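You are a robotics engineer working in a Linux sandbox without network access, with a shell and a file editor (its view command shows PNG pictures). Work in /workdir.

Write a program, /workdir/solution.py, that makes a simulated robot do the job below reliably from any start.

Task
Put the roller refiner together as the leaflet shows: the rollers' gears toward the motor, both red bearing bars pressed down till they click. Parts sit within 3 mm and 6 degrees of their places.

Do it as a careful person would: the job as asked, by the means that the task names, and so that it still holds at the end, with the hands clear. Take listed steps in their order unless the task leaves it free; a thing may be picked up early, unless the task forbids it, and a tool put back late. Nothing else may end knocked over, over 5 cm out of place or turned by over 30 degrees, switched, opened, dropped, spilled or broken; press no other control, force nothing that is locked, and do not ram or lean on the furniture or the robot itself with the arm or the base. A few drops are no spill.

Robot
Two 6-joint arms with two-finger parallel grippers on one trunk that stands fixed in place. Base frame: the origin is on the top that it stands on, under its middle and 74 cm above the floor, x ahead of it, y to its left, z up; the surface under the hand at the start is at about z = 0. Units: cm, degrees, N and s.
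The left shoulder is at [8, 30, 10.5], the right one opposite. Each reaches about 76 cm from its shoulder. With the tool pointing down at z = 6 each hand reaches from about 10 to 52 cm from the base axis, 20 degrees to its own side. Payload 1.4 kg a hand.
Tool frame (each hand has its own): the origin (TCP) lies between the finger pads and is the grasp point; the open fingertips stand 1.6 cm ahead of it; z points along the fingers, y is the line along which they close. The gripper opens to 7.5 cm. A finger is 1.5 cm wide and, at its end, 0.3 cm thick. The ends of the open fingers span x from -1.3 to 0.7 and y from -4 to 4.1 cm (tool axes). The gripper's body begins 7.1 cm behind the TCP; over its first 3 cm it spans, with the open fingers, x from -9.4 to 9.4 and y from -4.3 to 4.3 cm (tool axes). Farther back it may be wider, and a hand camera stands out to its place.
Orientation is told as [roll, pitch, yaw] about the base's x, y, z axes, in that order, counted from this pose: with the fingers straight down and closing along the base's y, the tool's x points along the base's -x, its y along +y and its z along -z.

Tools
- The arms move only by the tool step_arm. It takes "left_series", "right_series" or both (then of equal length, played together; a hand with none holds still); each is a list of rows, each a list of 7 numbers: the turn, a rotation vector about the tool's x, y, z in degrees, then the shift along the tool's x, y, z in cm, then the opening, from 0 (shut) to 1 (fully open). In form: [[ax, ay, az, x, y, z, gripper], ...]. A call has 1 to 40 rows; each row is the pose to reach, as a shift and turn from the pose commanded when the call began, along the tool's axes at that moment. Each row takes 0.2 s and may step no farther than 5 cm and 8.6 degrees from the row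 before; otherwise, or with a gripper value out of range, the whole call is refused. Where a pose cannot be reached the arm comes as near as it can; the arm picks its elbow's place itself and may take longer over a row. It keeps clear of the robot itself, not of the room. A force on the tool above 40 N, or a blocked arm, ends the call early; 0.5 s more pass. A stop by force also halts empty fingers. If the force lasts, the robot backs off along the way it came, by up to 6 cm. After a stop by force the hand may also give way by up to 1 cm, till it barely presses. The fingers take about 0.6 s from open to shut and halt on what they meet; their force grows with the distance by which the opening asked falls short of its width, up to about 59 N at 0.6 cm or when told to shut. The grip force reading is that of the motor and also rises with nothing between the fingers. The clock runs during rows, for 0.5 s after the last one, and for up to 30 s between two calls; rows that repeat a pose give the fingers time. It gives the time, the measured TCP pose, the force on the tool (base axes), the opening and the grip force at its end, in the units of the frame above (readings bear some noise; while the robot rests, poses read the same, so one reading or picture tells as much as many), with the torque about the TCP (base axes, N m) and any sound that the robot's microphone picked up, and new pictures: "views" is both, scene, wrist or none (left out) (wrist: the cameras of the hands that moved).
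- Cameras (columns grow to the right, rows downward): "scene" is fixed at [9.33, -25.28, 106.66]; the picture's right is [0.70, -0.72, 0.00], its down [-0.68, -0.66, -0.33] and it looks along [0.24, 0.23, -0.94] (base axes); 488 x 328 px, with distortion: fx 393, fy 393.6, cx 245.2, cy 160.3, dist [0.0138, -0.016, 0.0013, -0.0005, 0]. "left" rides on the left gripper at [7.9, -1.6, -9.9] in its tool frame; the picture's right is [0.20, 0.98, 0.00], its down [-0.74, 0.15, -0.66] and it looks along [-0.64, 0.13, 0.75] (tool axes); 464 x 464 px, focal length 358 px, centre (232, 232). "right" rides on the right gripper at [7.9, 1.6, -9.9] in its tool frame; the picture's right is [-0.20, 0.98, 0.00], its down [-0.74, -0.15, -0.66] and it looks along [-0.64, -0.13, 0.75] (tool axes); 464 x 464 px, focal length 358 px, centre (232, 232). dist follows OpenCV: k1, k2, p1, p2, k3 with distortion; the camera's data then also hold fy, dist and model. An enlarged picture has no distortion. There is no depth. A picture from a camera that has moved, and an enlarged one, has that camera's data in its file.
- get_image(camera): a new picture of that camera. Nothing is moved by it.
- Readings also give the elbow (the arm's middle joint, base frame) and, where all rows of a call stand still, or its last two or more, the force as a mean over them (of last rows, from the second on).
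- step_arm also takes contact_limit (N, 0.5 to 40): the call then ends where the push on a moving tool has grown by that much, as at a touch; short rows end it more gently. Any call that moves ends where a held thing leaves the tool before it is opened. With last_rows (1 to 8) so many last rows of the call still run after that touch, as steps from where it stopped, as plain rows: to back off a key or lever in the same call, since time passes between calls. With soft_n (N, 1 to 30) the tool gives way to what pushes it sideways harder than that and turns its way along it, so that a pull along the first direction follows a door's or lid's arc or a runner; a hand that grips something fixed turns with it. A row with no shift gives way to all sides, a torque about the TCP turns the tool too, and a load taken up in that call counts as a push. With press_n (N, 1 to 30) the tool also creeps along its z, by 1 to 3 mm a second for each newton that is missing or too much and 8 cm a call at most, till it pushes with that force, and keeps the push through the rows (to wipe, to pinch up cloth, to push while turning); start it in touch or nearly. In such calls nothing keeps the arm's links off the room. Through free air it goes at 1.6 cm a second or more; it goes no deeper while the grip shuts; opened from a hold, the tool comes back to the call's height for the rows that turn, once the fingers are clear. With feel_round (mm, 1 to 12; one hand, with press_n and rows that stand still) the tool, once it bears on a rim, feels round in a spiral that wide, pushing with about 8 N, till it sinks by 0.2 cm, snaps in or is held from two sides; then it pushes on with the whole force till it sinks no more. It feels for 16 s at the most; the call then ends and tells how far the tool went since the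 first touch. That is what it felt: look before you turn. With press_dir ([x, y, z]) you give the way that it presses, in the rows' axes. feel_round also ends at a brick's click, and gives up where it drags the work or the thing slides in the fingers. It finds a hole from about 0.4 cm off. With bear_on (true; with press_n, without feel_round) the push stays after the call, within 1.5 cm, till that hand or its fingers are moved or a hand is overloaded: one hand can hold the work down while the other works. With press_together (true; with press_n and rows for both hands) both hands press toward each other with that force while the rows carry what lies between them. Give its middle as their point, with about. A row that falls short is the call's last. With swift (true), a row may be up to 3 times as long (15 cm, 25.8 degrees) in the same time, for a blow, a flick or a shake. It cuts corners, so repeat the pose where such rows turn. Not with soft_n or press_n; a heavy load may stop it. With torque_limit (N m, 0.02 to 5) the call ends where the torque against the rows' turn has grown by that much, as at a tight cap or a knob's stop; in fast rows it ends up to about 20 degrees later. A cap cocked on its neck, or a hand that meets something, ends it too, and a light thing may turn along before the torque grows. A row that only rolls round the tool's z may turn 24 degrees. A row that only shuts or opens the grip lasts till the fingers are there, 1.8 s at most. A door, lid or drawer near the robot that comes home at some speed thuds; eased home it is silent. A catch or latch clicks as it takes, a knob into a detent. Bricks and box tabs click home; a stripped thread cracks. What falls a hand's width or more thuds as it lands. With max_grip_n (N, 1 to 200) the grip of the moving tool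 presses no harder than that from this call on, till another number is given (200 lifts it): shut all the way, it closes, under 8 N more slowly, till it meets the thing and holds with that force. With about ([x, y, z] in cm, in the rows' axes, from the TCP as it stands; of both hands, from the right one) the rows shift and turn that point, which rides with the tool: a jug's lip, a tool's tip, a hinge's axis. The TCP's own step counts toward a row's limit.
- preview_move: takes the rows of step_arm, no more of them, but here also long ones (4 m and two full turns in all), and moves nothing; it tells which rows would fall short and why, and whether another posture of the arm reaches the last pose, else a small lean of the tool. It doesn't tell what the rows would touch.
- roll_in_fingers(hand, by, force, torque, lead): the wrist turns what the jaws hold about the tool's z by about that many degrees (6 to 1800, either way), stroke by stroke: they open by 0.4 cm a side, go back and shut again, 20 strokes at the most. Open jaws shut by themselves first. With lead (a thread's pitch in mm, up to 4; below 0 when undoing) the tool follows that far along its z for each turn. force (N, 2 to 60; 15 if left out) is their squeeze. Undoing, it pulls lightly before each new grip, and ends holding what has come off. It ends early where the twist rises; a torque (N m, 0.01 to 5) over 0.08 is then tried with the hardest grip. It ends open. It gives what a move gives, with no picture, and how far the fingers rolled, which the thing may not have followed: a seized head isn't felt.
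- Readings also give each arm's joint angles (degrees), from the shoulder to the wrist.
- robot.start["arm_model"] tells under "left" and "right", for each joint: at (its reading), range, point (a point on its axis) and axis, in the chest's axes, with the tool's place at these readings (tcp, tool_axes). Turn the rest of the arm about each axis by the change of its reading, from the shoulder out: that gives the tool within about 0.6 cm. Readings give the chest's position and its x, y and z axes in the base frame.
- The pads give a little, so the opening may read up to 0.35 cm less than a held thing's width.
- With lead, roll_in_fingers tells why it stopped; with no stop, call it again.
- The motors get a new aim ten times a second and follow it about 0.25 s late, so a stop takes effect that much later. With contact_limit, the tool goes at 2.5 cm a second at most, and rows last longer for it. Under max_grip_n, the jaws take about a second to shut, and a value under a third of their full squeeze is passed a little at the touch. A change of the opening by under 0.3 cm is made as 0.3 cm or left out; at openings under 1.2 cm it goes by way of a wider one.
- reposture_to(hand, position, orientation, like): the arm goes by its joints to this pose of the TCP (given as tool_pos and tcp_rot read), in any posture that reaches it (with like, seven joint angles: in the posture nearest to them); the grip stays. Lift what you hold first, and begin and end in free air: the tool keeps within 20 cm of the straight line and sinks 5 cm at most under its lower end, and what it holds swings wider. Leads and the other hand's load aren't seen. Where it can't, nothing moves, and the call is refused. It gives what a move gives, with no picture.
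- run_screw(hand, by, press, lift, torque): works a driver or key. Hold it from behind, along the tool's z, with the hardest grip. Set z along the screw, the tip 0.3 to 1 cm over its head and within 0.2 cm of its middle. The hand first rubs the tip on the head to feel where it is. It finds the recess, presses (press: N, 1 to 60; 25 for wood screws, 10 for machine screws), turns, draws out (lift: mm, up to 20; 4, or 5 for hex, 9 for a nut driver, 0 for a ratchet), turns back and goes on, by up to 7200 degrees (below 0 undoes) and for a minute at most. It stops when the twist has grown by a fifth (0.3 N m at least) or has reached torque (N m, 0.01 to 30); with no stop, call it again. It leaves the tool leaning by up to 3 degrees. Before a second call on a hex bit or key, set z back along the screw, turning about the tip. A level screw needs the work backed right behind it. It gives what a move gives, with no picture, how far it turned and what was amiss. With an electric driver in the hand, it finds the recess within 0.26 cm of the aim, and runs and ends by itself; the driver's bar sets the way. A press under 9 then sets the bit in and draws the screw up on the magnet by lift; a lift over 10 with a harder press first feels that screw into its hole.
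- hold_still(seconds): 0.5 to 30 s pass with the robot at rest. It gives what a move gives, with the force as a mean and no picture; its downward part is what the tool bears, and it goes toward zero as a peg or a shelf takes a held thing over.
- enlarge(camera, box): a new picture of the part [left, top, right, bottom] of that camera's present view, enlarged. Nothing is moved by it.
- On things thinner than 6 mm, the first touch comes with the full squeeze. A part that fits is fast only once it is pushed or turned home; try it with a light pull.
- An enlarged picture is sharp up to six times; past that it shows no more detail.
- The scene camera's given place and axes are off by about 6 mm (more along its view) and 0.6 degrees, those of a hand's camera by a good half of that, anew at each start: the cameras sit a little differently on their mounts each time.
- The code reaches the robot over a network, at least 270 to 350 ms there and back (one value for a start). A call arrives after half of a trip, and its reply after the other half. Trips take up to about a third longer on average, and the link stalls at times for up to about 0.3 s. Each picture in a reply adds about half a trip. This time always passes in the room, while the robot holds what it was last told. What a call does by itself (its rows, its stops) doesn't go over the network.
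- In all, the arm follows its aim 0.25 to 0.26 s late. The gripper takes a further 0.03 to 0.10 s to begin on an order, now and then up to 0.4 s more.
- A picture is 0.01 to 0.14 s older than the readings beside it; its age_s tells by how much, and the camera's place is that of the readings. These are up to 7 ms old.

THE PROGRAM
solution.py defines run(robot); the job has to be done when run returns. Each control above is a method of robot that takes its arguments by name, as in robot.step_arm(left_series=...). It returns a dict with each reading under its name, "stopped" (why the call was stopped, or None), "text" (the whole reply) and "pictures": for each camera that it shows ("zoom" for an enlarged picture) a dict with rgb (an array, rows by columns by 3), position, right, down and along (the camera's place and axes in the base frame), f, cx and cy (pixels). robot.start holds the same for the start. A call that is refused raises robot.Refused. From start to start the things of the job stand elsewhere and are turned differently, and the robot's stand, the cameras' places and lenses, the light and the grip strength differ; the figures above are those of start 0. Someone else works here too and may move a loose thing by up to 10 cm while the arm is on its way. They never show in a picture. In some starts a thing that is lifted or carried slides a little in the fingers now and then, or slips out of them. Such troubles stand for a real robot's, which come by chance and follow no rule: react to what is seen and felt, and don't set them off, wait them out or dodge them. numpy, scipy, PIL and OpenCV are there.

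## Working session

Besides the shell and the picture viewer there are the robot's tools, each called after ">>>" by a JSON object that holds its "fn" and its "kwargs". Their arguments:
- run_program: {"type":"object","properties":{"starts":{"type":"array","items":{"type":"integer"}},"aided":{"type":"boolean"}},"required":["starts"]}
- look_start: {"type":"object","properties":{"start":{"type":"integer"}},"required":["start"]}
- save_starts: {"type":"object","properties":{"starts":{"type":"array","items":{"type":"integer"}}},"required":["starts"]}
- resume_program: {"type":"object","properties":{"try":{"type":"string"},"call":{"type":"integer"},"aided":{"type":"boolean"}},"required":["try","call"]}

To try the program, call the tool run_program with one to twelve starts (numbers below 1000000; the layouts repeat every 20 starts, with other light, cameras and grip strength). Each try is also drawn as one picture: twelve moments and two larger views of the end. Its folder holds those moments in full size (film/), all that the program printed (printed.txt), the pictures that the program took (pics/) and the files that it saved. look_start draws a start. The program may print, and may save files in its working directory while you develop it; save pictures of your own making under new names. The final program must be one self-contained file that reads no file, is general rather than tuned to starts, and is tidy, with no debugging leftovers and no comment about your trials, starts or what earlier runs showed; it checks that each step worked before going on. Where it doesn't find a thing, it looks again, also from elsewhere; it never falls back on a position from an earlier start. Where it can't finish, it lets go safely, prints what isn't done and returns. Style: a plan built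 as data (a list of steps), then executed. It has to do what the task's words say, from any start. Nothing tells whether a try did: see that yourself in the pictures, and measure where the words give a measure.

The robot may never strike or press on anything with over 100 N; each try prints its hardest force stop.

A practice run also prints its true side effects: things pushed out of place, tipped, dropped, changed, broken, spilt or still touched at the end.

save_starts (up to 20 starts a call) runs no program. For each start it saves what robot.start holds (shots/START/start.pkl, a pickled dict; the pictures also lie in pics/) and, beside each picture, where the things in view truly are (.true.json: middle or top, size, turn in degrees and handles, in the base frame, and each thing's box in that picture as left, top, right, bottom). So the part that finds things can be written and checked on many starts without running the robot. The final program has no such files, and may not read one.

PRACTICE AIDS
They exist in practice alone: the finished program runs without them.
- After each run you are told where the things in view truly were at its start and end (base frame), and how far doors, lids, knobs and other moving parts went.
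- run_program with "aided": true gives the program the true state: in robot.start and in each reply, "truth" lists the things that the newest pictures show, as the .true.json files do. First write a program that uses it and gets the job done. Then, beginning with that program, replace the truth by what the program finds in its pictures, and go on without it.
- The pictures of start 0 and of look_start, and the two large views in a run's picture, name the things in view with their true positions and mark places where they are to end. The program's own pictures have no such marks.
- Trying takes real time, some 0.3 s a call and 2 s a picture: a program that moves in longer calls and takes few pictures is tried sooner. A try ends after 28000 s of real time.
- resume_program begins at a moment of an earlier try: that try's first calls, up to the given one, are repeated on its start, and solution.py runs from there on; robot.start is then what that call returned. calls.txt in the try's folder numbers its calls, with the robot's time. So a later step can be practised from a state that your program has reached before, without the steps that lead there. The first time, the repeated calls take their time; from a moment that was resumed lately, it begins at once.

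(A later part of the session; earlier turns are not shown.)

```bash
cd /workdir; cat dev/src/10_geometry.py dev/src/20_models.py
```

```text
"""Puts the roller refiner together with two arms and their hand cameras.

Every part has a model of convex solids. Parts are found by fitting the models'
edges to the pictures, and each grasp and each insertion is steered by what the
hand's own camera sees. Lengths are in cm and angles in degrees; a pose is a
4 x 4 matrix.
"""
import itertools
from dataclasses import dataclass, field

import cv2
import numpy as np
from scipy.optimize import least_squares
from scipy.sparse.csgraph import dijkstra
from scipy.spatial import ConvexHull
from scipy.spatial.distance import cdist
from scipy.spatial.transform import Rotation

X, Y, Z = 0, 1, 2
norm = np.linalg.norm


class Setback(Exception):
    """Something didn't go as planned; the step may be tried again."""


# ---------------------------------------------------------------- geometry

def unit(v):
    return v / (norm(v, axis=-1, keepdims=True) + 1e-12)


def pose(R=np.eye(3), p=(0, 0, 0)):
    R, p = np.asarray(R), np.asarray(p)
    T = np.zeros(np.broadcast_shapes(R.shape[:-2], p.shape[:-1]) + (4, 4))
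    T[..., :3, :3], T[..., :3, 3], T[..., 3, 3] = R, p, 1
    return T


def shift(x=0.0, y=0.0, z=0.0):
    return pose(p=np.stack(np.broadcast_arrays(x, y, z), axis=-1))


def spin(axis, degrees):
    angle = np.radians(degrees)
    T = np.zeros(np.shape(angle) + (4, 4))
    i, j = (axis + 1) % 3, (axis + 2) % 3
    T[..., axis, axis] = T[..., 3, 3] = 1
    T[..., i, i] = T[..., j, j] = np.cos(angle)
    T[..., j, i], T[..., i, j] = np.sin(angle), -np.sin(angle)
    return T


def inv(T):
    R = np.swapaxes(T[..., :3, :3], -1, -2)
    return pose(R, -(R @ T[..., :3, 3:])[..., 0])


def carry(T, points):
    """Points (n x 3) of a frame, as seen from outside it."""
    return np.asarray(points) @ np.swapaxes(T[..., :3, :3], -1, -2) + T[..., None, :3, 3]


def turn(vector):
    return Rotation.from_rotvec(vector, degrees=True).as_matrix()


def turn_of(T):
    return Rotation.from_matrix(T[..., :3, :3]).as_rotvec(degrees=True)


def nudge(T, step, centre):
    """T, turned by step[:3] about a centre and shifted by step[3:]."""
    R = turn(step[:3])
    return pose(R, centre - R @ centre + step[3:]) @ T


def apart(A, B, point=(0, 0, 0)):
    """Distance (at a point of the frame) and angle between two poses."""
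    distance = norm(carry(A, [point]) - carry(B, [point]), axis=-1)[..., 0]
    return distance, norm(turn_of(inv(A) @ B), axis=-1)


def between(A, B, fractions):
    fractions = np.asarray(fractions, float)[:, None]
    return pose(A[:3, :3] @ turn(fractions * turn_of(inv(A) @ B)),
                A[:3, 3] + fractions * (B[:3, 3] - A[:3, 3]))


def box(x, y, z):
    return np.array(list(itertools.product(x, y, z)), float)


def prism(axis, span, outline):
    return np.array([np.insert(np.array(p, float), axis, s) for s in span for p in outline])


def circle(centre, radius, sides):
    angle = (np.arange(sides) + 0.5) * 2 * np.pi / sides
    radius *= (1 + 1 / np.cos(np.pi / sides)) / 2
    return centre + radius * np.c_[np.cos(angle), np.sin(angle)]


def lathe(axis, centre, profile, sides):
    return np.vstack([prism(axis, [s], circle(centre, r, sides)) for s, r in profile])


def rounded(x, y, radius, steps=4, inset=0.0):
    """Outline of a rectangle with round corners."""
    gap, outline = inset + radius, []
    for k, (i, j) in enumerate([(1, 1), (0, 1), (0, 0), (1, 0)]):
        angle = (k + np.linspace(0, 1, steps)) * np.pi / 2
        centre = (x[i] + gap * (1 - 2 * i), y[j] + gap * (1 - 2 * j))
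        outline += list(centre + radius * np.c_[np.cos(angle), np.sin(angle)])
    return outline


class Shape:
    """A union of convex solids, with sample points along the edges that can show.

    solids: (corners, paint); marks: (outline, normal, paint), drawn on a face.
    """

    def __init__(self, solids, marks=(), gap=0.2):
        self.solids = [corners for corners, _ in solids]
        planes, edges = [], []
        for corners, paint in solids:
            hull = ConvexHull(corners)
            eq = hull.equations
            face = np.argmax(np.abs(eq[:, None] - eq[None]).sum(2) < 1e-4, axis=1)
            planes.append(eq[np.unique(face)])
            for f, neighbours in enumerate(hull.neighbors):
                for k, g in enumerate(neighbours):
                    if f < g and face[f] != face[g]:
                        a, b = corners[np.delete(hull.simplices[f], k)]
                        edges.append((a, b, eq[f, :3], eq[g, :3], paint, False))
        for outline, normal, paint in marks:
            edges += [(a, b, normal, normal, paint, True)
                      for a, b in zip(outline, np.roll(outline, 1, axis=0))]
        self.planes = np.vstack(planes).astype(np.float32)
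        self.first = np.cumsum([0] + [len(p) for p in planes[:-1]])
        self.corners = np.vstack(self.solids)
        self.middle = (self.corners.min(0) + self.corners.max(0)) / 2
        self.half = np.ptp(self.corners, axis=0) / 2
        self.radius = norm(self.corners - self.middle, axis=1).max()
        self._sample(*map(np.array, zip(*edges)), gap)

    def _sample(self, a, b, n1, n2, paint, mark, gap):
        length = norm(b - a, axis=1)
        count = np.maximum(np.round(length / gap), 1).astype(int)
        edge = np.repeat(np.arange(len(a)), count)
        t = (np.arange(len(edge)) - (np.cumsum(count) - count)[edge] + 0.5) / count[edge]
        a, b, n1, n2, paint, mark = (v[edge] for v in (a, b, n1, n2, paint, mark))
        points, along = a + (b - a) * t[:, None], unit(b - a)
        # An edge that is flush with another solid, or buried in it, doesn't show.
        side, flat = np.cross(along, n1), (n1 * n2).sum(1) > 0.8
        buried = sum(self.distance(points + 0.03 * (np.cos(w) * n1 + np.sin(w) * side)) < 0
                     for w in (np.arange(12) + 0.5) * np.pi / 6)
        bare = (self.distance(points + 0.02 * n1) > 0) & (self.distance(points + 0.02 * n2) > 0)
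        keep = mark | np.where(buried == 6, bare & flat, buried < 11)
        self.points, self.along, self.n1, self.n2 = points[keep], along[keep], n1[keep], n2[keep]
        self.paint, self.sharp, self.hollow = paint[keep], (mark | ~flat)[keep], (buried > 6)[keep]
        self.weight = np.minimum(length / count / gap, 1)[edge][keep]

    def spaced(self, gap):
        """Edge points, thinned out to about one in each cube of that size."""
        return self.points[np.unique(np.round(self.points / gap), axis=0, return_index=True)[1]]

    def distance(self, points, within=np.inf):
        """How far points lie outside at least (below 0: inside); rough beyond `within`."""
        result = (np.abs(points - self.middle) - self.half).max(-1)
        near = result < within
        if near.any():
            d = points[near].astype(np.float32) @ self.planes[:, :3].T + self.planes[:, 3]
            result[near] = np.maximum.reduceat(d, self.first, axis=1).min(1)
        return result

    def hides(self, eye, points, grow=-0.004):
        """Which points the shape, grown by a margin, hides from an eye."""
        length, ray, centre = norm(points - eye, axis=1), unit(points - eye), self.middle - eye
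        near = centre @ centre - (ray @ centre) ** 2 < (self.radius + grow) ** 2
        hidden = np.zeros(len(points), bool)
        if near.any():
            rate = ray[near].astype(np.float32) @ self.planes[:, :3].T
            rate[rate == 0] = 1e-9
            t = (grow - self.planes[:, :3] @ eye - self.planes[:, 3]).astype(np.float32) / rate
            enter = np.maximum.reduceat(np.where(rate < 0, t, 0), self.first, axis=1)
            leave = np.minimum.reduceat(np.where(rate > 0, t, 1e9), self.first, axis=1)
            hidden[near] = ((enter < leave) & (enter < length[near, None] - 0.06)).any(1)
        return hidden

    def edges_seen(self, eye, most):
        """The edge points that show from an eye, and which of them are on a rim."""
        front1 = ((eye - self.points) * self.n1).sum(1) > 0
        front2 = ((eye - self.points) * self.n2).sum(1) > 0
        rim = (front1 != front2) & ~self.hollow
        k = np.flatnonzero(rim | (self.hollow & (front1 | front2)) | (self.sharp & front1 & front2))
        k = k[::1 + len(k) // most]
        k = k[~self.hides(eye, self.points[k])]
        return k, rim[k]


def clearance(first, second, within=1.0):
    """The least gap between two lists of (shape, pose), up to `within`."""
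    gap = within
    for (a, A), (b, B) in itertools.product(first, second):
        T = inv(B) @ A
        if b.distance(carry(T, [a.middle]), 0)[0] < a.radius + within:
            gap = min(gap, b.distance(carry(T, a.points), gap).min(),
                      a.distance(carry(inv(T), b.points), gap).min())
    return gap


# ------------------------------------------------------------------ models

WALL_X, WALL_TOP, SLOT_PITCH, PIN_TOP = 4.4, 8.0, 4.1, 10.6
BOARD_TOP = 0.9


def refiner_shape():
    """Origin under the middle roller on the board's top, x toward the motor."""
    px, py = (-5.96, 12.2), (-11.28, 10.04)
    solids = [(np.vstack([prism(Z, (0.68, 1.15), rounded(px, py, 0.35)),
                          prism(Z, (0.53, 1.3), rounded(px, py, 0.2, inset=0.15))]), "cream")]
    solids += [(lathe(Z, foot, [(0, 0.95), (0.53, 0.95)], 12), "black")
               for foot in itertools.product((-5.17, 11.41), (-10.49, 9.25))]
    for x in (-WALL_X, WALL_X):
        span = (x - 0.39, x + 0.39)
        solids += [(box(span, (-6.8, 6.8), (1.3, 5.05)), "cream"),
                   (box(span, (-10.2, -6.8), (1.3, 4.58)), "cream")]
        for a, b in ((-6.8, -4.71), (-3.49, -0.61), (0.61, 3.49), (4.71, 6.8)):
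            solids.append((prism(X, span, [(a, 5.05), (b, 5.05), (b, 7.7), (b - 0.29, WALL_TOP),
                                           (a + 0.29, WALL_TOP), (a, 7.7)]), "cream"))
        for y, foot, top in ((SLOT_PITCH / 2, WALL_TOP, PIN_TOP), (-9.2, 4.58, 6.4)):
            solids.append((lathe(Z, (x, y), [(foot, 0.245), (top - 0.3, 0.245), (top, 0.1)], 12),
                           "steel"))
    solids += [(box((-2, 2), (y - 0.24, y + 0.24), (1.3, 2)), "cream") for y in (-9.2, 9.2)]
    motor = [prism(Z, (2.28 - 0.9 * np.sin(a), 6.93 + 0.9 * np.sin(a)),
                   rounded((6.6, 11.81), (-6.23, 6.23), 0.9 * np.cos(a) + 0.01,
                           inset=0.9 * (1 - np.cos(a)))) for a in np.radians([0, 30, 60, 90])]
    solids += [(np.vstack(motor), "cream"),
               (lathe(Z, (9.2, -4), [(7.83, 0.67), (8.25, 0.67)], 20), "green"),
               (lathe(X, (0, 2.56), [(5, 0.84), (6.6, 0.84)], 20), "brass")]
    marks = [(prism(Z, [7.84], [(7.8, y - 0.15), (10.6, y - 0.15), (10.6, y + 0.15),
                                (7.8, y + 0.15)]), (0, 0, 1), "black")
             for y in -0.95 + 0.8 * np.arange(7)]
    marks.append((prism(X, [-4.81], [(-4.49, 1.92), (4.49, 1.92), (4.49, 4.45), (-4.49, 4.45)]),
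                  (-1, 0, 0), "navy"))
    return Shape(solids, marks)


def board_shape():
    """The kit's board with its stands, rails and posts, in the refiner's frame."""
    solids = [(box((-11.7, 16.3), (-39, 37), (-BOARD_TOP, 0)), "green")]
    for x, y, side in itertools.product((2.95, 11.75), (17.5, 24.5, 31.5), (-1, 1)):
        solids.append((prism(X, (x - 0.4, x + 0.4), [(y, 0), (y + 1.4 * side, 0), (y, 2.3),
                             (y + 1.4 * side, 3.5), (y + side, 3.5)]), "grey"))
    solids += [(box((x + 0.42 * side, x + 0.9 * side), (-31.2, -20.2), (0, 1)), "grey")
               for x in (-2.7, -7.7) for side in (-1, 1)]
    solids += [(lathe(Z, (x, -32.5), [(0, 0.5), (1.85, 0.5), (2.9, 0.2)], 8), "black")
               for x in (3.9, 12.7)]
    return Shape(solids, gap=0.4)


def pan_shape():
    outer = rounded((-8.5, 8.5), (-3.67, 3.67), 0.36, 3)
    inner = rounded((-8.5, 8.5), (-3.67, 3.67), 0.26, 3, inset=0.1)
    walls = [(prism(Z, (0, 1.6), [outer[k - 1], outer[k], inner[k], inner[k - 1]]), "steel")
             for k in range(len(outer))]
    return Shape([(prism(Z, (0, 0.06), inner), "steel")] + walls)


def roller_shape():
    """Along x, with the gear toward +x."""
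    return Shape([(lathe(X, (0, 0), [(-3.8, 1.9), (-3.7, 2), (3.7, 2), (3.8, 1.9)], 40), "steel"),
                  (lathe(X, (0, 0), [(-5.73, 0.55), (5.07, 0.55)], 20), "steel"),
                  (lathe(X, (0, 0), [(5.07, 2.07), (5.86, 2.07)], 40), "brass")])


def bar_shape():
    """Along x, with the origin on the underside and the tongues toward -z."""
    solids = [(box((-6.8, 6.8), (-0.6, 0.6), (0, 1.1)), "red")]
    solids += [(np.vstack([box((x - 0.55, x + 0.55), (-0.38, 0.38), (0, -1.55)),
                           box((x - 0.4, x + 0.4), (-0.38, 0.38), (-1.8,))]), "red")
               for x in (-SLOT_PITCH, 0, SLOT_PITCH)]
    marks = [(prism(Z, [z], circle((x, 0), 0.35, 12)), (0, 0, up), "red")
             for x in (-SLOT_PITCH / 2, SLOT_PITCH / 2) for z, up in ((0, -1), (1.1, 1))]
    return Shape(solids, marks, gap=0.12)


def ears(low, high, paint):
    """The two bored ears of the hopper or the chute: solids and marks."""
    places = [(0, -WALL_X), (0, WALL_X)]
    return ([(lathe(Z, p, [(low, 0.65), (high, 0.65)], 20), paint) for p in places],
            [(prism(Z, [z], circle(p, 0.3, 12)), (0, 0, up), paint)
             for p in places for z, up in ((low, -1), (high, 1))])


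def hopper_shape():
    solids, marks = ears(1.35, 2.28, "blue")
    end = [(-2.7, 4.2), (2.7, 4.2), (2.7, 2.62), (1.41, 0.05), (-1.41, 0.05), (-2.7, 2.62)]
    for s in (-1, 1):
        slope = [(2.7 * s, 2.62), (2.4 * s, 2.62), (1.11 * s, 0.05), (1.41 * s, 0.05)]
        solids += [(corners, "blue") for corners in (
            prism(Y, (3.5 * s, 3.2 * s), end), prism(Y, (-3.5, 3.5), slope),
            box((2.7 * s, 2.4 * s), (-3.5, 3.5), (2.62, 4.2)),
            box((-0.39, 0.39), (3.5 * s, 4.05 * s), (1.44, 2.28)))]
    return Shape(solids, marks, gap=0.15)


def chute_shape():
    """Origin between the ears' undersides; it slopes down toward +x."""
    solids, marks = ears(0, 1.2, "steel")
    side = [(-2.18, 0.85), (-2.18, 2.71), (0.99, 2.72), (3.39, 0.44), (3.39, -1.34)]
    solids.append((prism(Y, (-3.55, 3.55), [(-2.9, 1.37), (3.39, -1.13), (3.39, -1.34),
                                            (-2.84, 1.2)]), "steel"))
    solids += [(prism(Y, (3.55 * s, 3.75 * s), side), "steel") for s in (-1, 1)]
    return Shape(solids, marks, gap=0.15)


def finger_shape(side):
    """The finger on that side of the tool's y, with its pad at y = 0."""
    sections = [box((back, front), (side * inner, side * outer), (z,))
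                for z, front, back, inner, outer in (
                    (TIP, 0.57, -0.59, 0, 0.27), (-1.16, 0.58, -2.91, 0.06, 0.74),
                    (-3.62, 0.62, -5.22, 0.24, 1.75), (-4.95, 0.56, -7.62, 0.41, 2.36),
                    (-5.25, 0.56, -9.26, 0.41, 2.36), (-6.24, 0.38, -9.26, 0.47, 2.51))]
    return Shape([(np.vstack(pair), "black") for pair in zip(sections, sections[1:])])


def palm_shape():
    """The gripper behind its fingers, with the camera of either hand."""
    return Shape([(box((-9.4, 0.5), (-4.5, 4.5), (-6.2, -8.5)), "black"),
                  (lathe(Z, (-4.4, 0), [(-8.5, 2.9), (-18, 2.9)], 12), "black"),
                  (box((-9.8, -7), (-1.5, 1.5), (-8.5, -11)), "black")], gap=0.5)


TIP, FULL_OPENING = 1.55, 7.5
FINGERS = {side: finger_shape(side) for side in (-1, 1)}
PALM = palm_shape()
CAMERA = Shape([(box((6.6, 10.2), (-3.2, 3.2), (-8.9, -12.4)), "black"),
                (box((-2, 7), (-1.8, 1.8), (-10, -12.4)), "black")], gap=0.5)


def gripper(tool, opening):
    """The (shape, pose) list of a gripper, without its camera."""
    return [(FINGERS[side], tool @ shift(y=side * opening / 2)) for side in (-1, 1)] + [(PALM, tool)]
```

```bash
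cd /workdir; cat dev/src/30_arm.py dev/src/40_vision.py dev/src/60_cell.py; cat dev/build.py dev/fake.py tmp/t1.py
```

```text
# -------------------------------------------------------------------- arms

DOWN = np.diag([-1.0, 1, -1])
LOW = np.array([-145, -55, 25, -87, -75, -117.0])
HIGH = np.array([145, 110, 160, 87, 75, 117.0])
UPPER_ARM, FOREARM, WRIST, HAND = 26.4, (-6, 24.5), 7.405, (4.4, 0, 16.635)
LINKS = [(Z, (0, 0, 0)), (Y, (2, 0, 0)), (Y, (0, 0, UPPER_ARM)),
         (Y, (FOREARM[0], 0, FOREARM[1])), (X, (0, 0, WRIST)), (Z, (0, 0, 0))]

# Balls that cover an arm: (frame, centre, radius). Frame 6 is the tool's; the
# finger's balls ride on the pad.
BALLS = ([(1, (0, 0, z), 5) for z in (7, 13.5, 20, 26.4)]
         + [(2, (-6, 0, z), 4.5) for z in (4, 11, 18, 24.5)]
         + [(3, (0, 0, 4), 4), (3, (-6, 0, WRIST), 4.7), (5, (0, 0, 1), 3.5), (5, (0, 0, 5.5), 3.5)]
         + [(6, (x, y, -7.6), 2.9) for x in (-6.8, -2) for y in (-2.4, 2.4)]
         + [(6, (-8.5, 0, -9.5), 2.3), (6, (0, 0, -11.3), 1.8), (6, (3.7, 0, -11), 2.2)]
         + [(6, (8.4, y, -10.5), 2.2) for y in (-1.7, 1.7)])
FINGER_BALLS = [((0, 0.15, 0.8), 0.9), ((-1, 0.4, -1.2), 1.8), ((-1.2, 0.9, -4), 2),
                ((-3.8, 0.9, -4), 2), ((-1, 1.4, -6), 2), ((-4.4, 1.4, -6), 2), ((-7.8, 1.4, -6), 2)]


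def frames(q):
    """The frames of the six links and the tool, from the arm's first axis."""
    T, result = np.eye(4), []
    for k, (axis, offset) in enumerate(LINKS):
        T = T @ shift(*offset) @ spin(axis, q[..., k])
        result.append(T)
    return np.stack(result + [T @ shift(*HAND)], axis=-3)


def joints(T):
    """The joint angles for tool poses; NaN where the arm is too short."""
    wrist = carry(T, [np.negative(HAND)])[..., 0, :]
    q1 = np.degrees(np.arctan2(wrist[..., Y], wrist[..., X]))
    local = spin(Z, -q1) @ T
    q5 = np.degrees(np.arcsin(np.clip(-local[..., Y, Z], -1, 1)))
    pitch = np.arctan2(local[..., X, Z], local[..., Z, Z]) % (2 * np.pi)
    rest = spin(X, -q5) @ spin(Y, -np.degrees(pitch)) @ local
    q6 = np.degrees(np.arctan2(rest[..., Y, X], rest[..., X, X]))
    out = np.hypot(wrist[..., X], wrist[..., Y]) - 2 - WRIST * np.sin(pitch)
    up = wrist[..., Z] - WRIST * np.cos(pitch)
    lower = np.hypot(*FOREARM)
    cosine = (out ** 2 + up ** 2 - UPPER_ARM ** 2 - lower ** 2) / (2 * UPPER_ARM * lower)
    bend = np.arccos(np.where(np.abs(cosine) <= 1, cosine, np.nan))
    q2 = np.degrees(np.arctan2(out, up)
                    - np.arctan2(lower * np.sin(bend), UPPER_ARM + lower * np.cos(bend)))
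    q3 = np.degrees(bend - np.arctan2(*FOREARM))
    return np.stack([q1, q2, q3, np.degrees(pitch) - q2 - q3, q5, q6], axis=-1)


def slack(q):
    """Degrees to the nearest joint limit, or to postures in which the arm would flip over."""
    wrist = frames(q)[..., 4, :3, 3]
    radius = wrist[..., X] * np.cos(np.radians(q[..., 0])) + wrist[..., Y] * np.sin(np.radians(q[..., 0]))
    return np.nan_to_num(np.minimum(np.minimum(q - LOW, HIGH - q).min(-1), 3 * (radius - 10)), nan=-99)


def camera_pose(picture):
    axes = np.c_[picture["right"], picture["down"], picture["along"]]
    return pose(Rotation.from_matrix(axes).as_matrix(), picture["position"])


class Arm:
    """One arm. Joint angles are as the motors read them; poses are as they truly are."""

    def __init__(self, robot, name):
        self.robot, self.name = robot, name
        self.side = 1 if name == "left" else -1
        self.base = shift(6, 30 * self.side, 10.5)
        self.offset, self.base_error = np.array([0, 0, 0, 2.0, 0, 0]), np.zeros(3)
        self.load, self.grip, self.heard = None, FULL_OPENING, ""
        self.take(robot.start)
        self.aim = self.read
        self.told_mount = inv(self.read) @ camera_pose(robot.start["pictures"][name])
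        self.mount = self.told_mount

    def take(self, reply):
        R = Rotation.from_euler("xyz", reply[self.name + "_tcp_rot"], degrees=True).as_matrix()
        self.read = pose(R @ DOWN, reply[self.name + "_tool_pos"])
        self.opening = reply[self.name + "_opening"]
        self.force = np.array(reply[self.name + "_wrist_force"])

    @property
    def q(self):
        return joints(inv(self.base) @ self.read)

    def frames(self, q):
        return shift(*self.base_error) @ self.base @ frames(q + self.offset)

    def tool(self, q=None):
        return self.frames(self.q if q is None else q)[..., -1, :, :]

    def solve(self, T):
        return joints(inv(shift(*self.base_error) @ self.base) @ T) - self.offset

    def balls(self, q, opening=None):
        """Centres (for each posture) and radii of balls that cover the arm and its load."""
        half = (self.opening if opening is None else opening) / 2
        balls = BALLS + [(6, (x, side * (y + half), z), r)
                         for (x, y, z), r in FINGER_BALLS for side in (-1, 1)]
        if self.load:
            balls += [(6, p, 0.7) for p in carry(self.load.in_hand, self.load.shape.spaced(1.5))]
        index, centres, radii = map(np.array, zip(*balls))
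        T = self.frames(q)[..., index, :, :]
        return (T[..., :3, :3] @ centres[..., None])[..., 0] + T[..., :3, 3], radii

    def resync(self, q):
        """Gives the arm an absolute aim, so that the rows count from a known pose."""
        self.aim = self.base @ frames(q)[-1]
        angles = Rotation.from_matrix(self.aim[:3, :3] @ DOWN).as_euler("xyz", degrees=True)
        self.take(self.robot.reposture_to(hand=self.name, position=self.aim[:3, 3].tolist(),
                                          orientation=angles.tolist()))

    def follow(self, postures, **options):
        """Commands one posture for each row; raises Setback where the arm was stopped."""
        self.send(self.base @ frames(np.asarray(postures))[:, -1], **options)

    def send(self, aims, **options):
        for first in range(0, len(aims), 40):
            steps = inv(self.aim) @ aims[first:first + 40]
            rows = np.c_[turn_of(steps), steps[:, :3, 3], np.full(len(steps), self.grip / FULL_OPENING)]
            reply = self.robot.step_arm(views="none", **{self.name + "_series": rows.tolist()}, **options)
            self.take(reply)
            self.heard = reply["text"]
            self.aim = self.read if reply["stopped"] else self.aim @ steps[-1]
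            if reply["stopped"]:
                raise Setback(f"the {self.name} arm was stopped: {reply['stopped']}")

    def sweep(self, waypoints, speed=3.0):
        """Goes through postures on straight lines in joint space, easing in and out."""
        waypoints = np.vstack([joints(inv(self.base) @ self.aim), waypoints])
        dense = np.vstack([np.linspace(a, b, 60) for a, b in zip(waypoints, waypoints[1:])])
        tools = frames(dense)[:, -1]
        distance, angle = apart(tools[:-1], tools[1:])
        travelled = np.r_[0, np.cumsum(np.maximum(distance, angle / 2.2))]
        marks = [0.0]
        while marks[-1] < travelled[-1]:
            marks.append(marks[-1] + min(speed, 0.7 + 0.6 * min(marks[-1], travelled[-1] - marks[-1])))
        self.follow(np.stack([np.interp(marks[1:] or marks, travelled, q) for q in dense.T], axis=1))

        self.grip = float(np.clip(opening, 0, FULL_OPENING))
        self.send(np.array([self.aim] * 3))


# ------------------------------------------------------------------ vision

class View:
    """A picture from a hand's camera, with the posture in which it was taken."""

    def __init__(self, arm, picture):
        self.arm, self.opening, self.rgb = arm, arm.opening, picture["rgb"]
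        self.q = joints(inv(arm.base) @ camera_pose(picture) @ inv(arm.told_mount))
        self.focal, self.centre = picture["f"], np.array([picture["cx"], picture["cy"]]) - 0.5


# ---------------------------------------------------------------- the cell

TABLE = Shape([(box((-15, 80), (-100, 70), (-20, 0)), "table")], gap=20)
POLE = Shape([(lathe(Z, (0, 0), [(0, 4.5), (7, 4.5)], 12), "black"),
              (lathe(Z, (0, 0), [(7, 3), (90, 3)], 8), "black")], gap=1)
MOUNTS = Shape([(solid, "black") for y in (-30, 30) for solid in (
    lathe(Z, (6, y), [(0, 5), (14, 5)], 12), box((2.2, 9.8), (y - 10.2, y + 10.2), (0, 0.6)))], gap=1)
# Room that is kept free for the leaflet, behind the board, in the refiner's frame.
LEAFLET = Shape([(prism(Y, (-40, 40), [(17.5, -1), (34, 28), (60, 28), (60, -1)]), "paper")], gap=2)
IMAGE, FOCAL = 464, 358.0
PARKED = np.array([35, -25, 95, 70, 0, 0.0])


class Cell:
    """The robot's surroundings, as far as they are known, and safe ways through them."""

    def __init__(self, robot):
        self.robot, self.random = robot, np.random.default_rng(0)
        self.arms = [Arm(robot, "left"), Arm(robot, "right")]
        self.refiner, self.parts = None, []

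    def other(self, arm):
        return self.arms[arm is self.arms[0]]

    def gaps(self, arm, postures):
        """For each posture, the gap from the arm to each thing that it must not touch."""
        if self.refiner is None:
            zones = [(TABLE, shift(z=12.5)), (LEAFLET, shift(x=27))]
        centres, radii = arm.balls(postures)
        columns = [shape.distance(carry(inv(T), centres), 8) - radii
                   for shape, T in zones + [(TABLE, np.eye(4)), (POLE, np.eye(4))]]
        columns.append((MOUNTS.distance(centres, 8) - radii)[:, 4:])
        others, other_radii = self.other(arm).balls(self.other(arm).q)
        spans = cdist(centres.reshape(-1, 3), others) - other_radii
        columns.append(spans.min(1).reshape(centres.shape[:2]) - radii)
        spans = norm(centres[:, 12:, None] - centres[:, None, :4], axis=-1) - radii[:4]
        columns.append(spans.min(2) - radii[12:])
        return np.stack([column.min(1) for column in columns], axis=1)

    def route(self, arm, goal, margin=2.5):
        """Postures that lead to a goal. The margin may be less only near both ends."""
        ends = np.array([arm.q, goal])
        end_gaps, end_slack, end_tools = self.gaps(arm, ends), slack(ends), arm.tool(ends)[:, :3, 3]

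        def free(postures):
            away = cdist(arm.tool(postures)[:, :3, 3], end_tools)
            needed = np.minimum((end_gaps + 0.3 * away[..., None]).min(1), margin) - 0.2
            return (self.gaps(arm, postures) > needed).all(1) & (slack(postures) >= min(end_slack.min(), 0) - 1)

        def open_way(a, b):
            return free(np.linspace(a, b, int(np.abs(a - b).max() / 1.5) + 2)).all()

        if open_way(*ends):
            return ends[1:]
        for count in (150, 600):
            mix = self.random.choice([0, 0, 0.3, 0.5, 0.7, 1, 1], (count, 1))
            scatter = self.random.normal(size=(count, 6)) * self.random.choice([5, 12, 30], (count, 1))
            nodes = ends[0] + mix * (ends[1] - ends[0]) + scatter + [0, -8, 0, 0, 0, 0]
            nodes = np.vstack([ends, nodes[free(nodes)]])
            lengths = cdist(nodes, nodes, w=[1, 1, 1, 0.5, 0.5, 0.2]) + 5
            checked = {}
            while len(checked) < count:
                before = dijkstra(lengths, indices=1, return_predecessors=True)[1]
                if before[0] < 0:
                    break
                chain = [0]
                while chain[-1] != 1:
                    chain.append(before[chain[-1]])
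                for a, b in zip(chain, chain[1:]):
                    if (a, b) not in checked:
                        checked[a, b] = open_way(nodes[a], nodes[b])
                    if not checked[a, b]:
                        lengths[a, b] = lengths[b, a] = 0
                        break
                else:
                    return nodes[chain[1:]]
        raise Setback(f"the {arm.name} arm finds no free way")

    def travel(self, arm, goal):
        arm.sweep(self.route(arm, goal))

    def park(self, arm):
        goal = PARKED * [arm.side, 1, 1, 1, 1, 1]
        if np.abs(arm.q - goal).max() > 3:
            self.travel(arm, goal)

    def viewpoints(self, arm, target, distances, count=2500):
        """Safe postures in which the camera sees a point beside the fingers."""
        def basis(z, hint):
            x = unit(np.cross(hint, z))
            return np.stack([x, np.cross(z, x), z], axis=-1)

        random = self.random
        sight = unit(np.c_[random.normal(size=(count, 2)) * 0.5, -np.ones(count)])
        ray = unit(random.uniform((-0.25, -0.42, 1), (0.25, -0.27, 1), (count, 3)))
        R = basis(sight, random.normal(size=(count, 3))) @ np.swapaxes(basis(ray, (0, 1, 0)), 1, 2)
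        postures = arm.solve(pose(R, target - sight * random.uniform(*distances, (count, 1))) @ inv(arm.mount))
        postures = postures[slack(postures) > 2][:200]
        return postures[self.gaps(arm, postures).min(1) > 2.5] if len(postures) else postures

    def in_sight(self, arm, postures, points):
        """For each posture, which points the camera sees well, past the fingers."""
        grid = (np.mgrid[0:IMAGE:8, 0:IMAGE:8].reshape(2, -1).T + 4 - IMAGE / 2) / FOCAL
        rays = carry(arm.mount, 30 * np.c_[grid, np.ones(len(grid))])
        hidden = hidden_by(gripper(np.eye(4), arm.opening), arm.mount[:3, 3], rays, 0.3)
        cameras = arm.tool(postures) @ arm.mount
        local = carry(inv(cameras), points)
        cell = np.floor((local[..., :2] / np.maximum(local[..., 2:], 1) * FOCAL + IMAGE / 2) / 8).astype(int)
        inside = ((cell > 0) & (cell < IMAGE // 8 - 1)).all(-1) & (local[..., 2] > 5)
        distance = norm(local, axis=-1)
        steep = cameras[:, None, Z, 3] - points[:, Z] > 0.6 * distance
        return inside & steep & (distance < 56) & ~hidden[np.where(inside, cell @ [IMAGE // 8, 1], 0)]

    def picture(self, arm):
        return View(arm, self.robot.get_image(camera=arm.name)["pictures"][arm.name])

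    def scan(self, points, times):
        """Takes pictures until each point was seen so many times, as far as the arms can."""
        views, wanted = [], np.full(len(points), times)
        for arm in self.arms:
            own = points[:, Y] * arm.side >= 0
            if not wanted[own].any():
                continue
            self.park(self.other(arm))
            targets = points[own][self.random.choice(own.sum(), 24)]
            postures = np.vstack([self.viewpoints(arm, target, (28, 45), 800) for target in targets])
            seen = self.in_sight(arm, postures, points) & (points[:, Y] * arm.side > -8)
            while True:
                worth = seen @ wanted ** 2 / (1 + np.abs(postures - arm.q).max(1) / 400)
                best = np.argmax(worth)
                if worth[best] < min(5, len(points) / 10):
                    break
                self.travel(arm, postures[best])
                views.append(self.picture(arm))
                wanted = np.maximum(wanted - seen[best], 0)
                eyes = (arm.tool(postures) @ arm.mount)[:, :3, 3]
                seen[norm(eyes - eyes[best], axis=1) < 7] = False
        return views


def hidden_by(solids, eye, points, grow):
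    hidden = np.zeros(len(points), bool)
    for shape, T in solids:
        back = inv(T)
        hidden |= shape.hides(carry(back, [eye])[0], carry(back, points), grow)
    return hidden


def work_area():
    """Points on the table where parts may lie."""
    points = box(np.arange(2, 60, 4), np.arange(-66, 48, 4), [1])
    reach = np.hypot(points[:, X] - 6, np.abs(points[:, Y]) - 30)
    return points[(reach > 9) & (reach < 62) & (POLE.distance(points) > 2)]

import glob,sys
src=''.join(open(f).read() for f in sorted(glob.glob('/workdir/dev/src/[0-9]*.py')))
open('/workdir/dev/main.py','w').write(src.rstrip('\n')+'\n')
import pickle,numpy as np
import main as m
class Fake:
    """kinematic stand-in: no pictures"""
    def __init__(s,n):
        s.start=pickle.load(open(f'/workdir/shots/{n}/start.pkl','rb'));s.r=dict(s.start);s.n=0;s.rows=0
        s.T={h:m.pose(m.Rotation.from_euler('xyz',s.r[h+'_tcp_rot'],degrees=True).as_matrix()@m.DOWN,s.r[h+'_tool_pos']) for h in('left','right')}
        s.X={h:m.inv(s.T[h])@m.camera_pose(s.r['pictures'][h]) for h in s.T}
    def out(s):
        for h,T in s.T.items():s.r[h+'_tool_pos']=T[:3,3];s.r[h+'_tcp_rot']=m.Rotation.from_matrix(T[:3,:3]@m.DOWN).as_euler('xyz',degrees=True)
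        s.r['stopped']=None;s.r['text']='';return dict(s.r)
    def reposture_to(s,hand,position,orientation):
        s.T[hand]=m.pose(m.Rotation.from_euler('xyz',orientation,degrees=True).as_matrix()@m.DOWN,position);return s.out()
    def step_arm(s,**k):
        for h in s.T:
            if h+'_series' in k:
                R=np.array(k[h+'_series']);P=np.concatenate([[np.eye(4)],m.pose(m.turn(R[:,:3]),R[:,3:6])]);d,a=m.apart(P[:-1],P[1:]);assert d.max()<5 and a.max()<8.6,(d,a)
                s.T[h]=s.T[h]@P[-1];s.r[h+'_opening']=R[-1,6]*7.5;s.rows+=len(R)
        return s.out()
    def get_image(s,camera):
        C=s.T[camera]@s.X[camera];s.n+=1
        return dict(pictures={camera:dict(s.start['pictures'][camera],position=C[:3,3],right=C[:3,0],down=C[:3,1],along=C[:3,2])})
import sys,time;sys.path.insert(0,'/workdir/dev')
from fake import *
np.set_printoptions(precision=1,suppress=True,linewidth=200)
for n in (0,1):
    r=Fake(n);c=m.Cell(r);t=time.time()
    for a in c.arms:a.resync(a.solve(m.shift(z=2)@a.tool()));c.park(a)
    P=m.work_area();V=c.scan(P,2);print(len(P),len(V),r.rows,time.time()-t)
    cov=sum(c.in_sight(v.arm,v.q[None],P)[0].astype(int) for v in V)
    for v in V:print(v.arm.name,v.q,(v.arm.tool(v.q)@v.arm.mount)[:3,3])
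    for x in np.arange(58,0,-4):print(''.join(str(cov[(P[:,0]==x)&(P[:,1]==y)].sum()) if ((P[:,0]==x)&(P[:,1]==y)).any() else ' ' for y in np.arange(46,-68,-4)))
```

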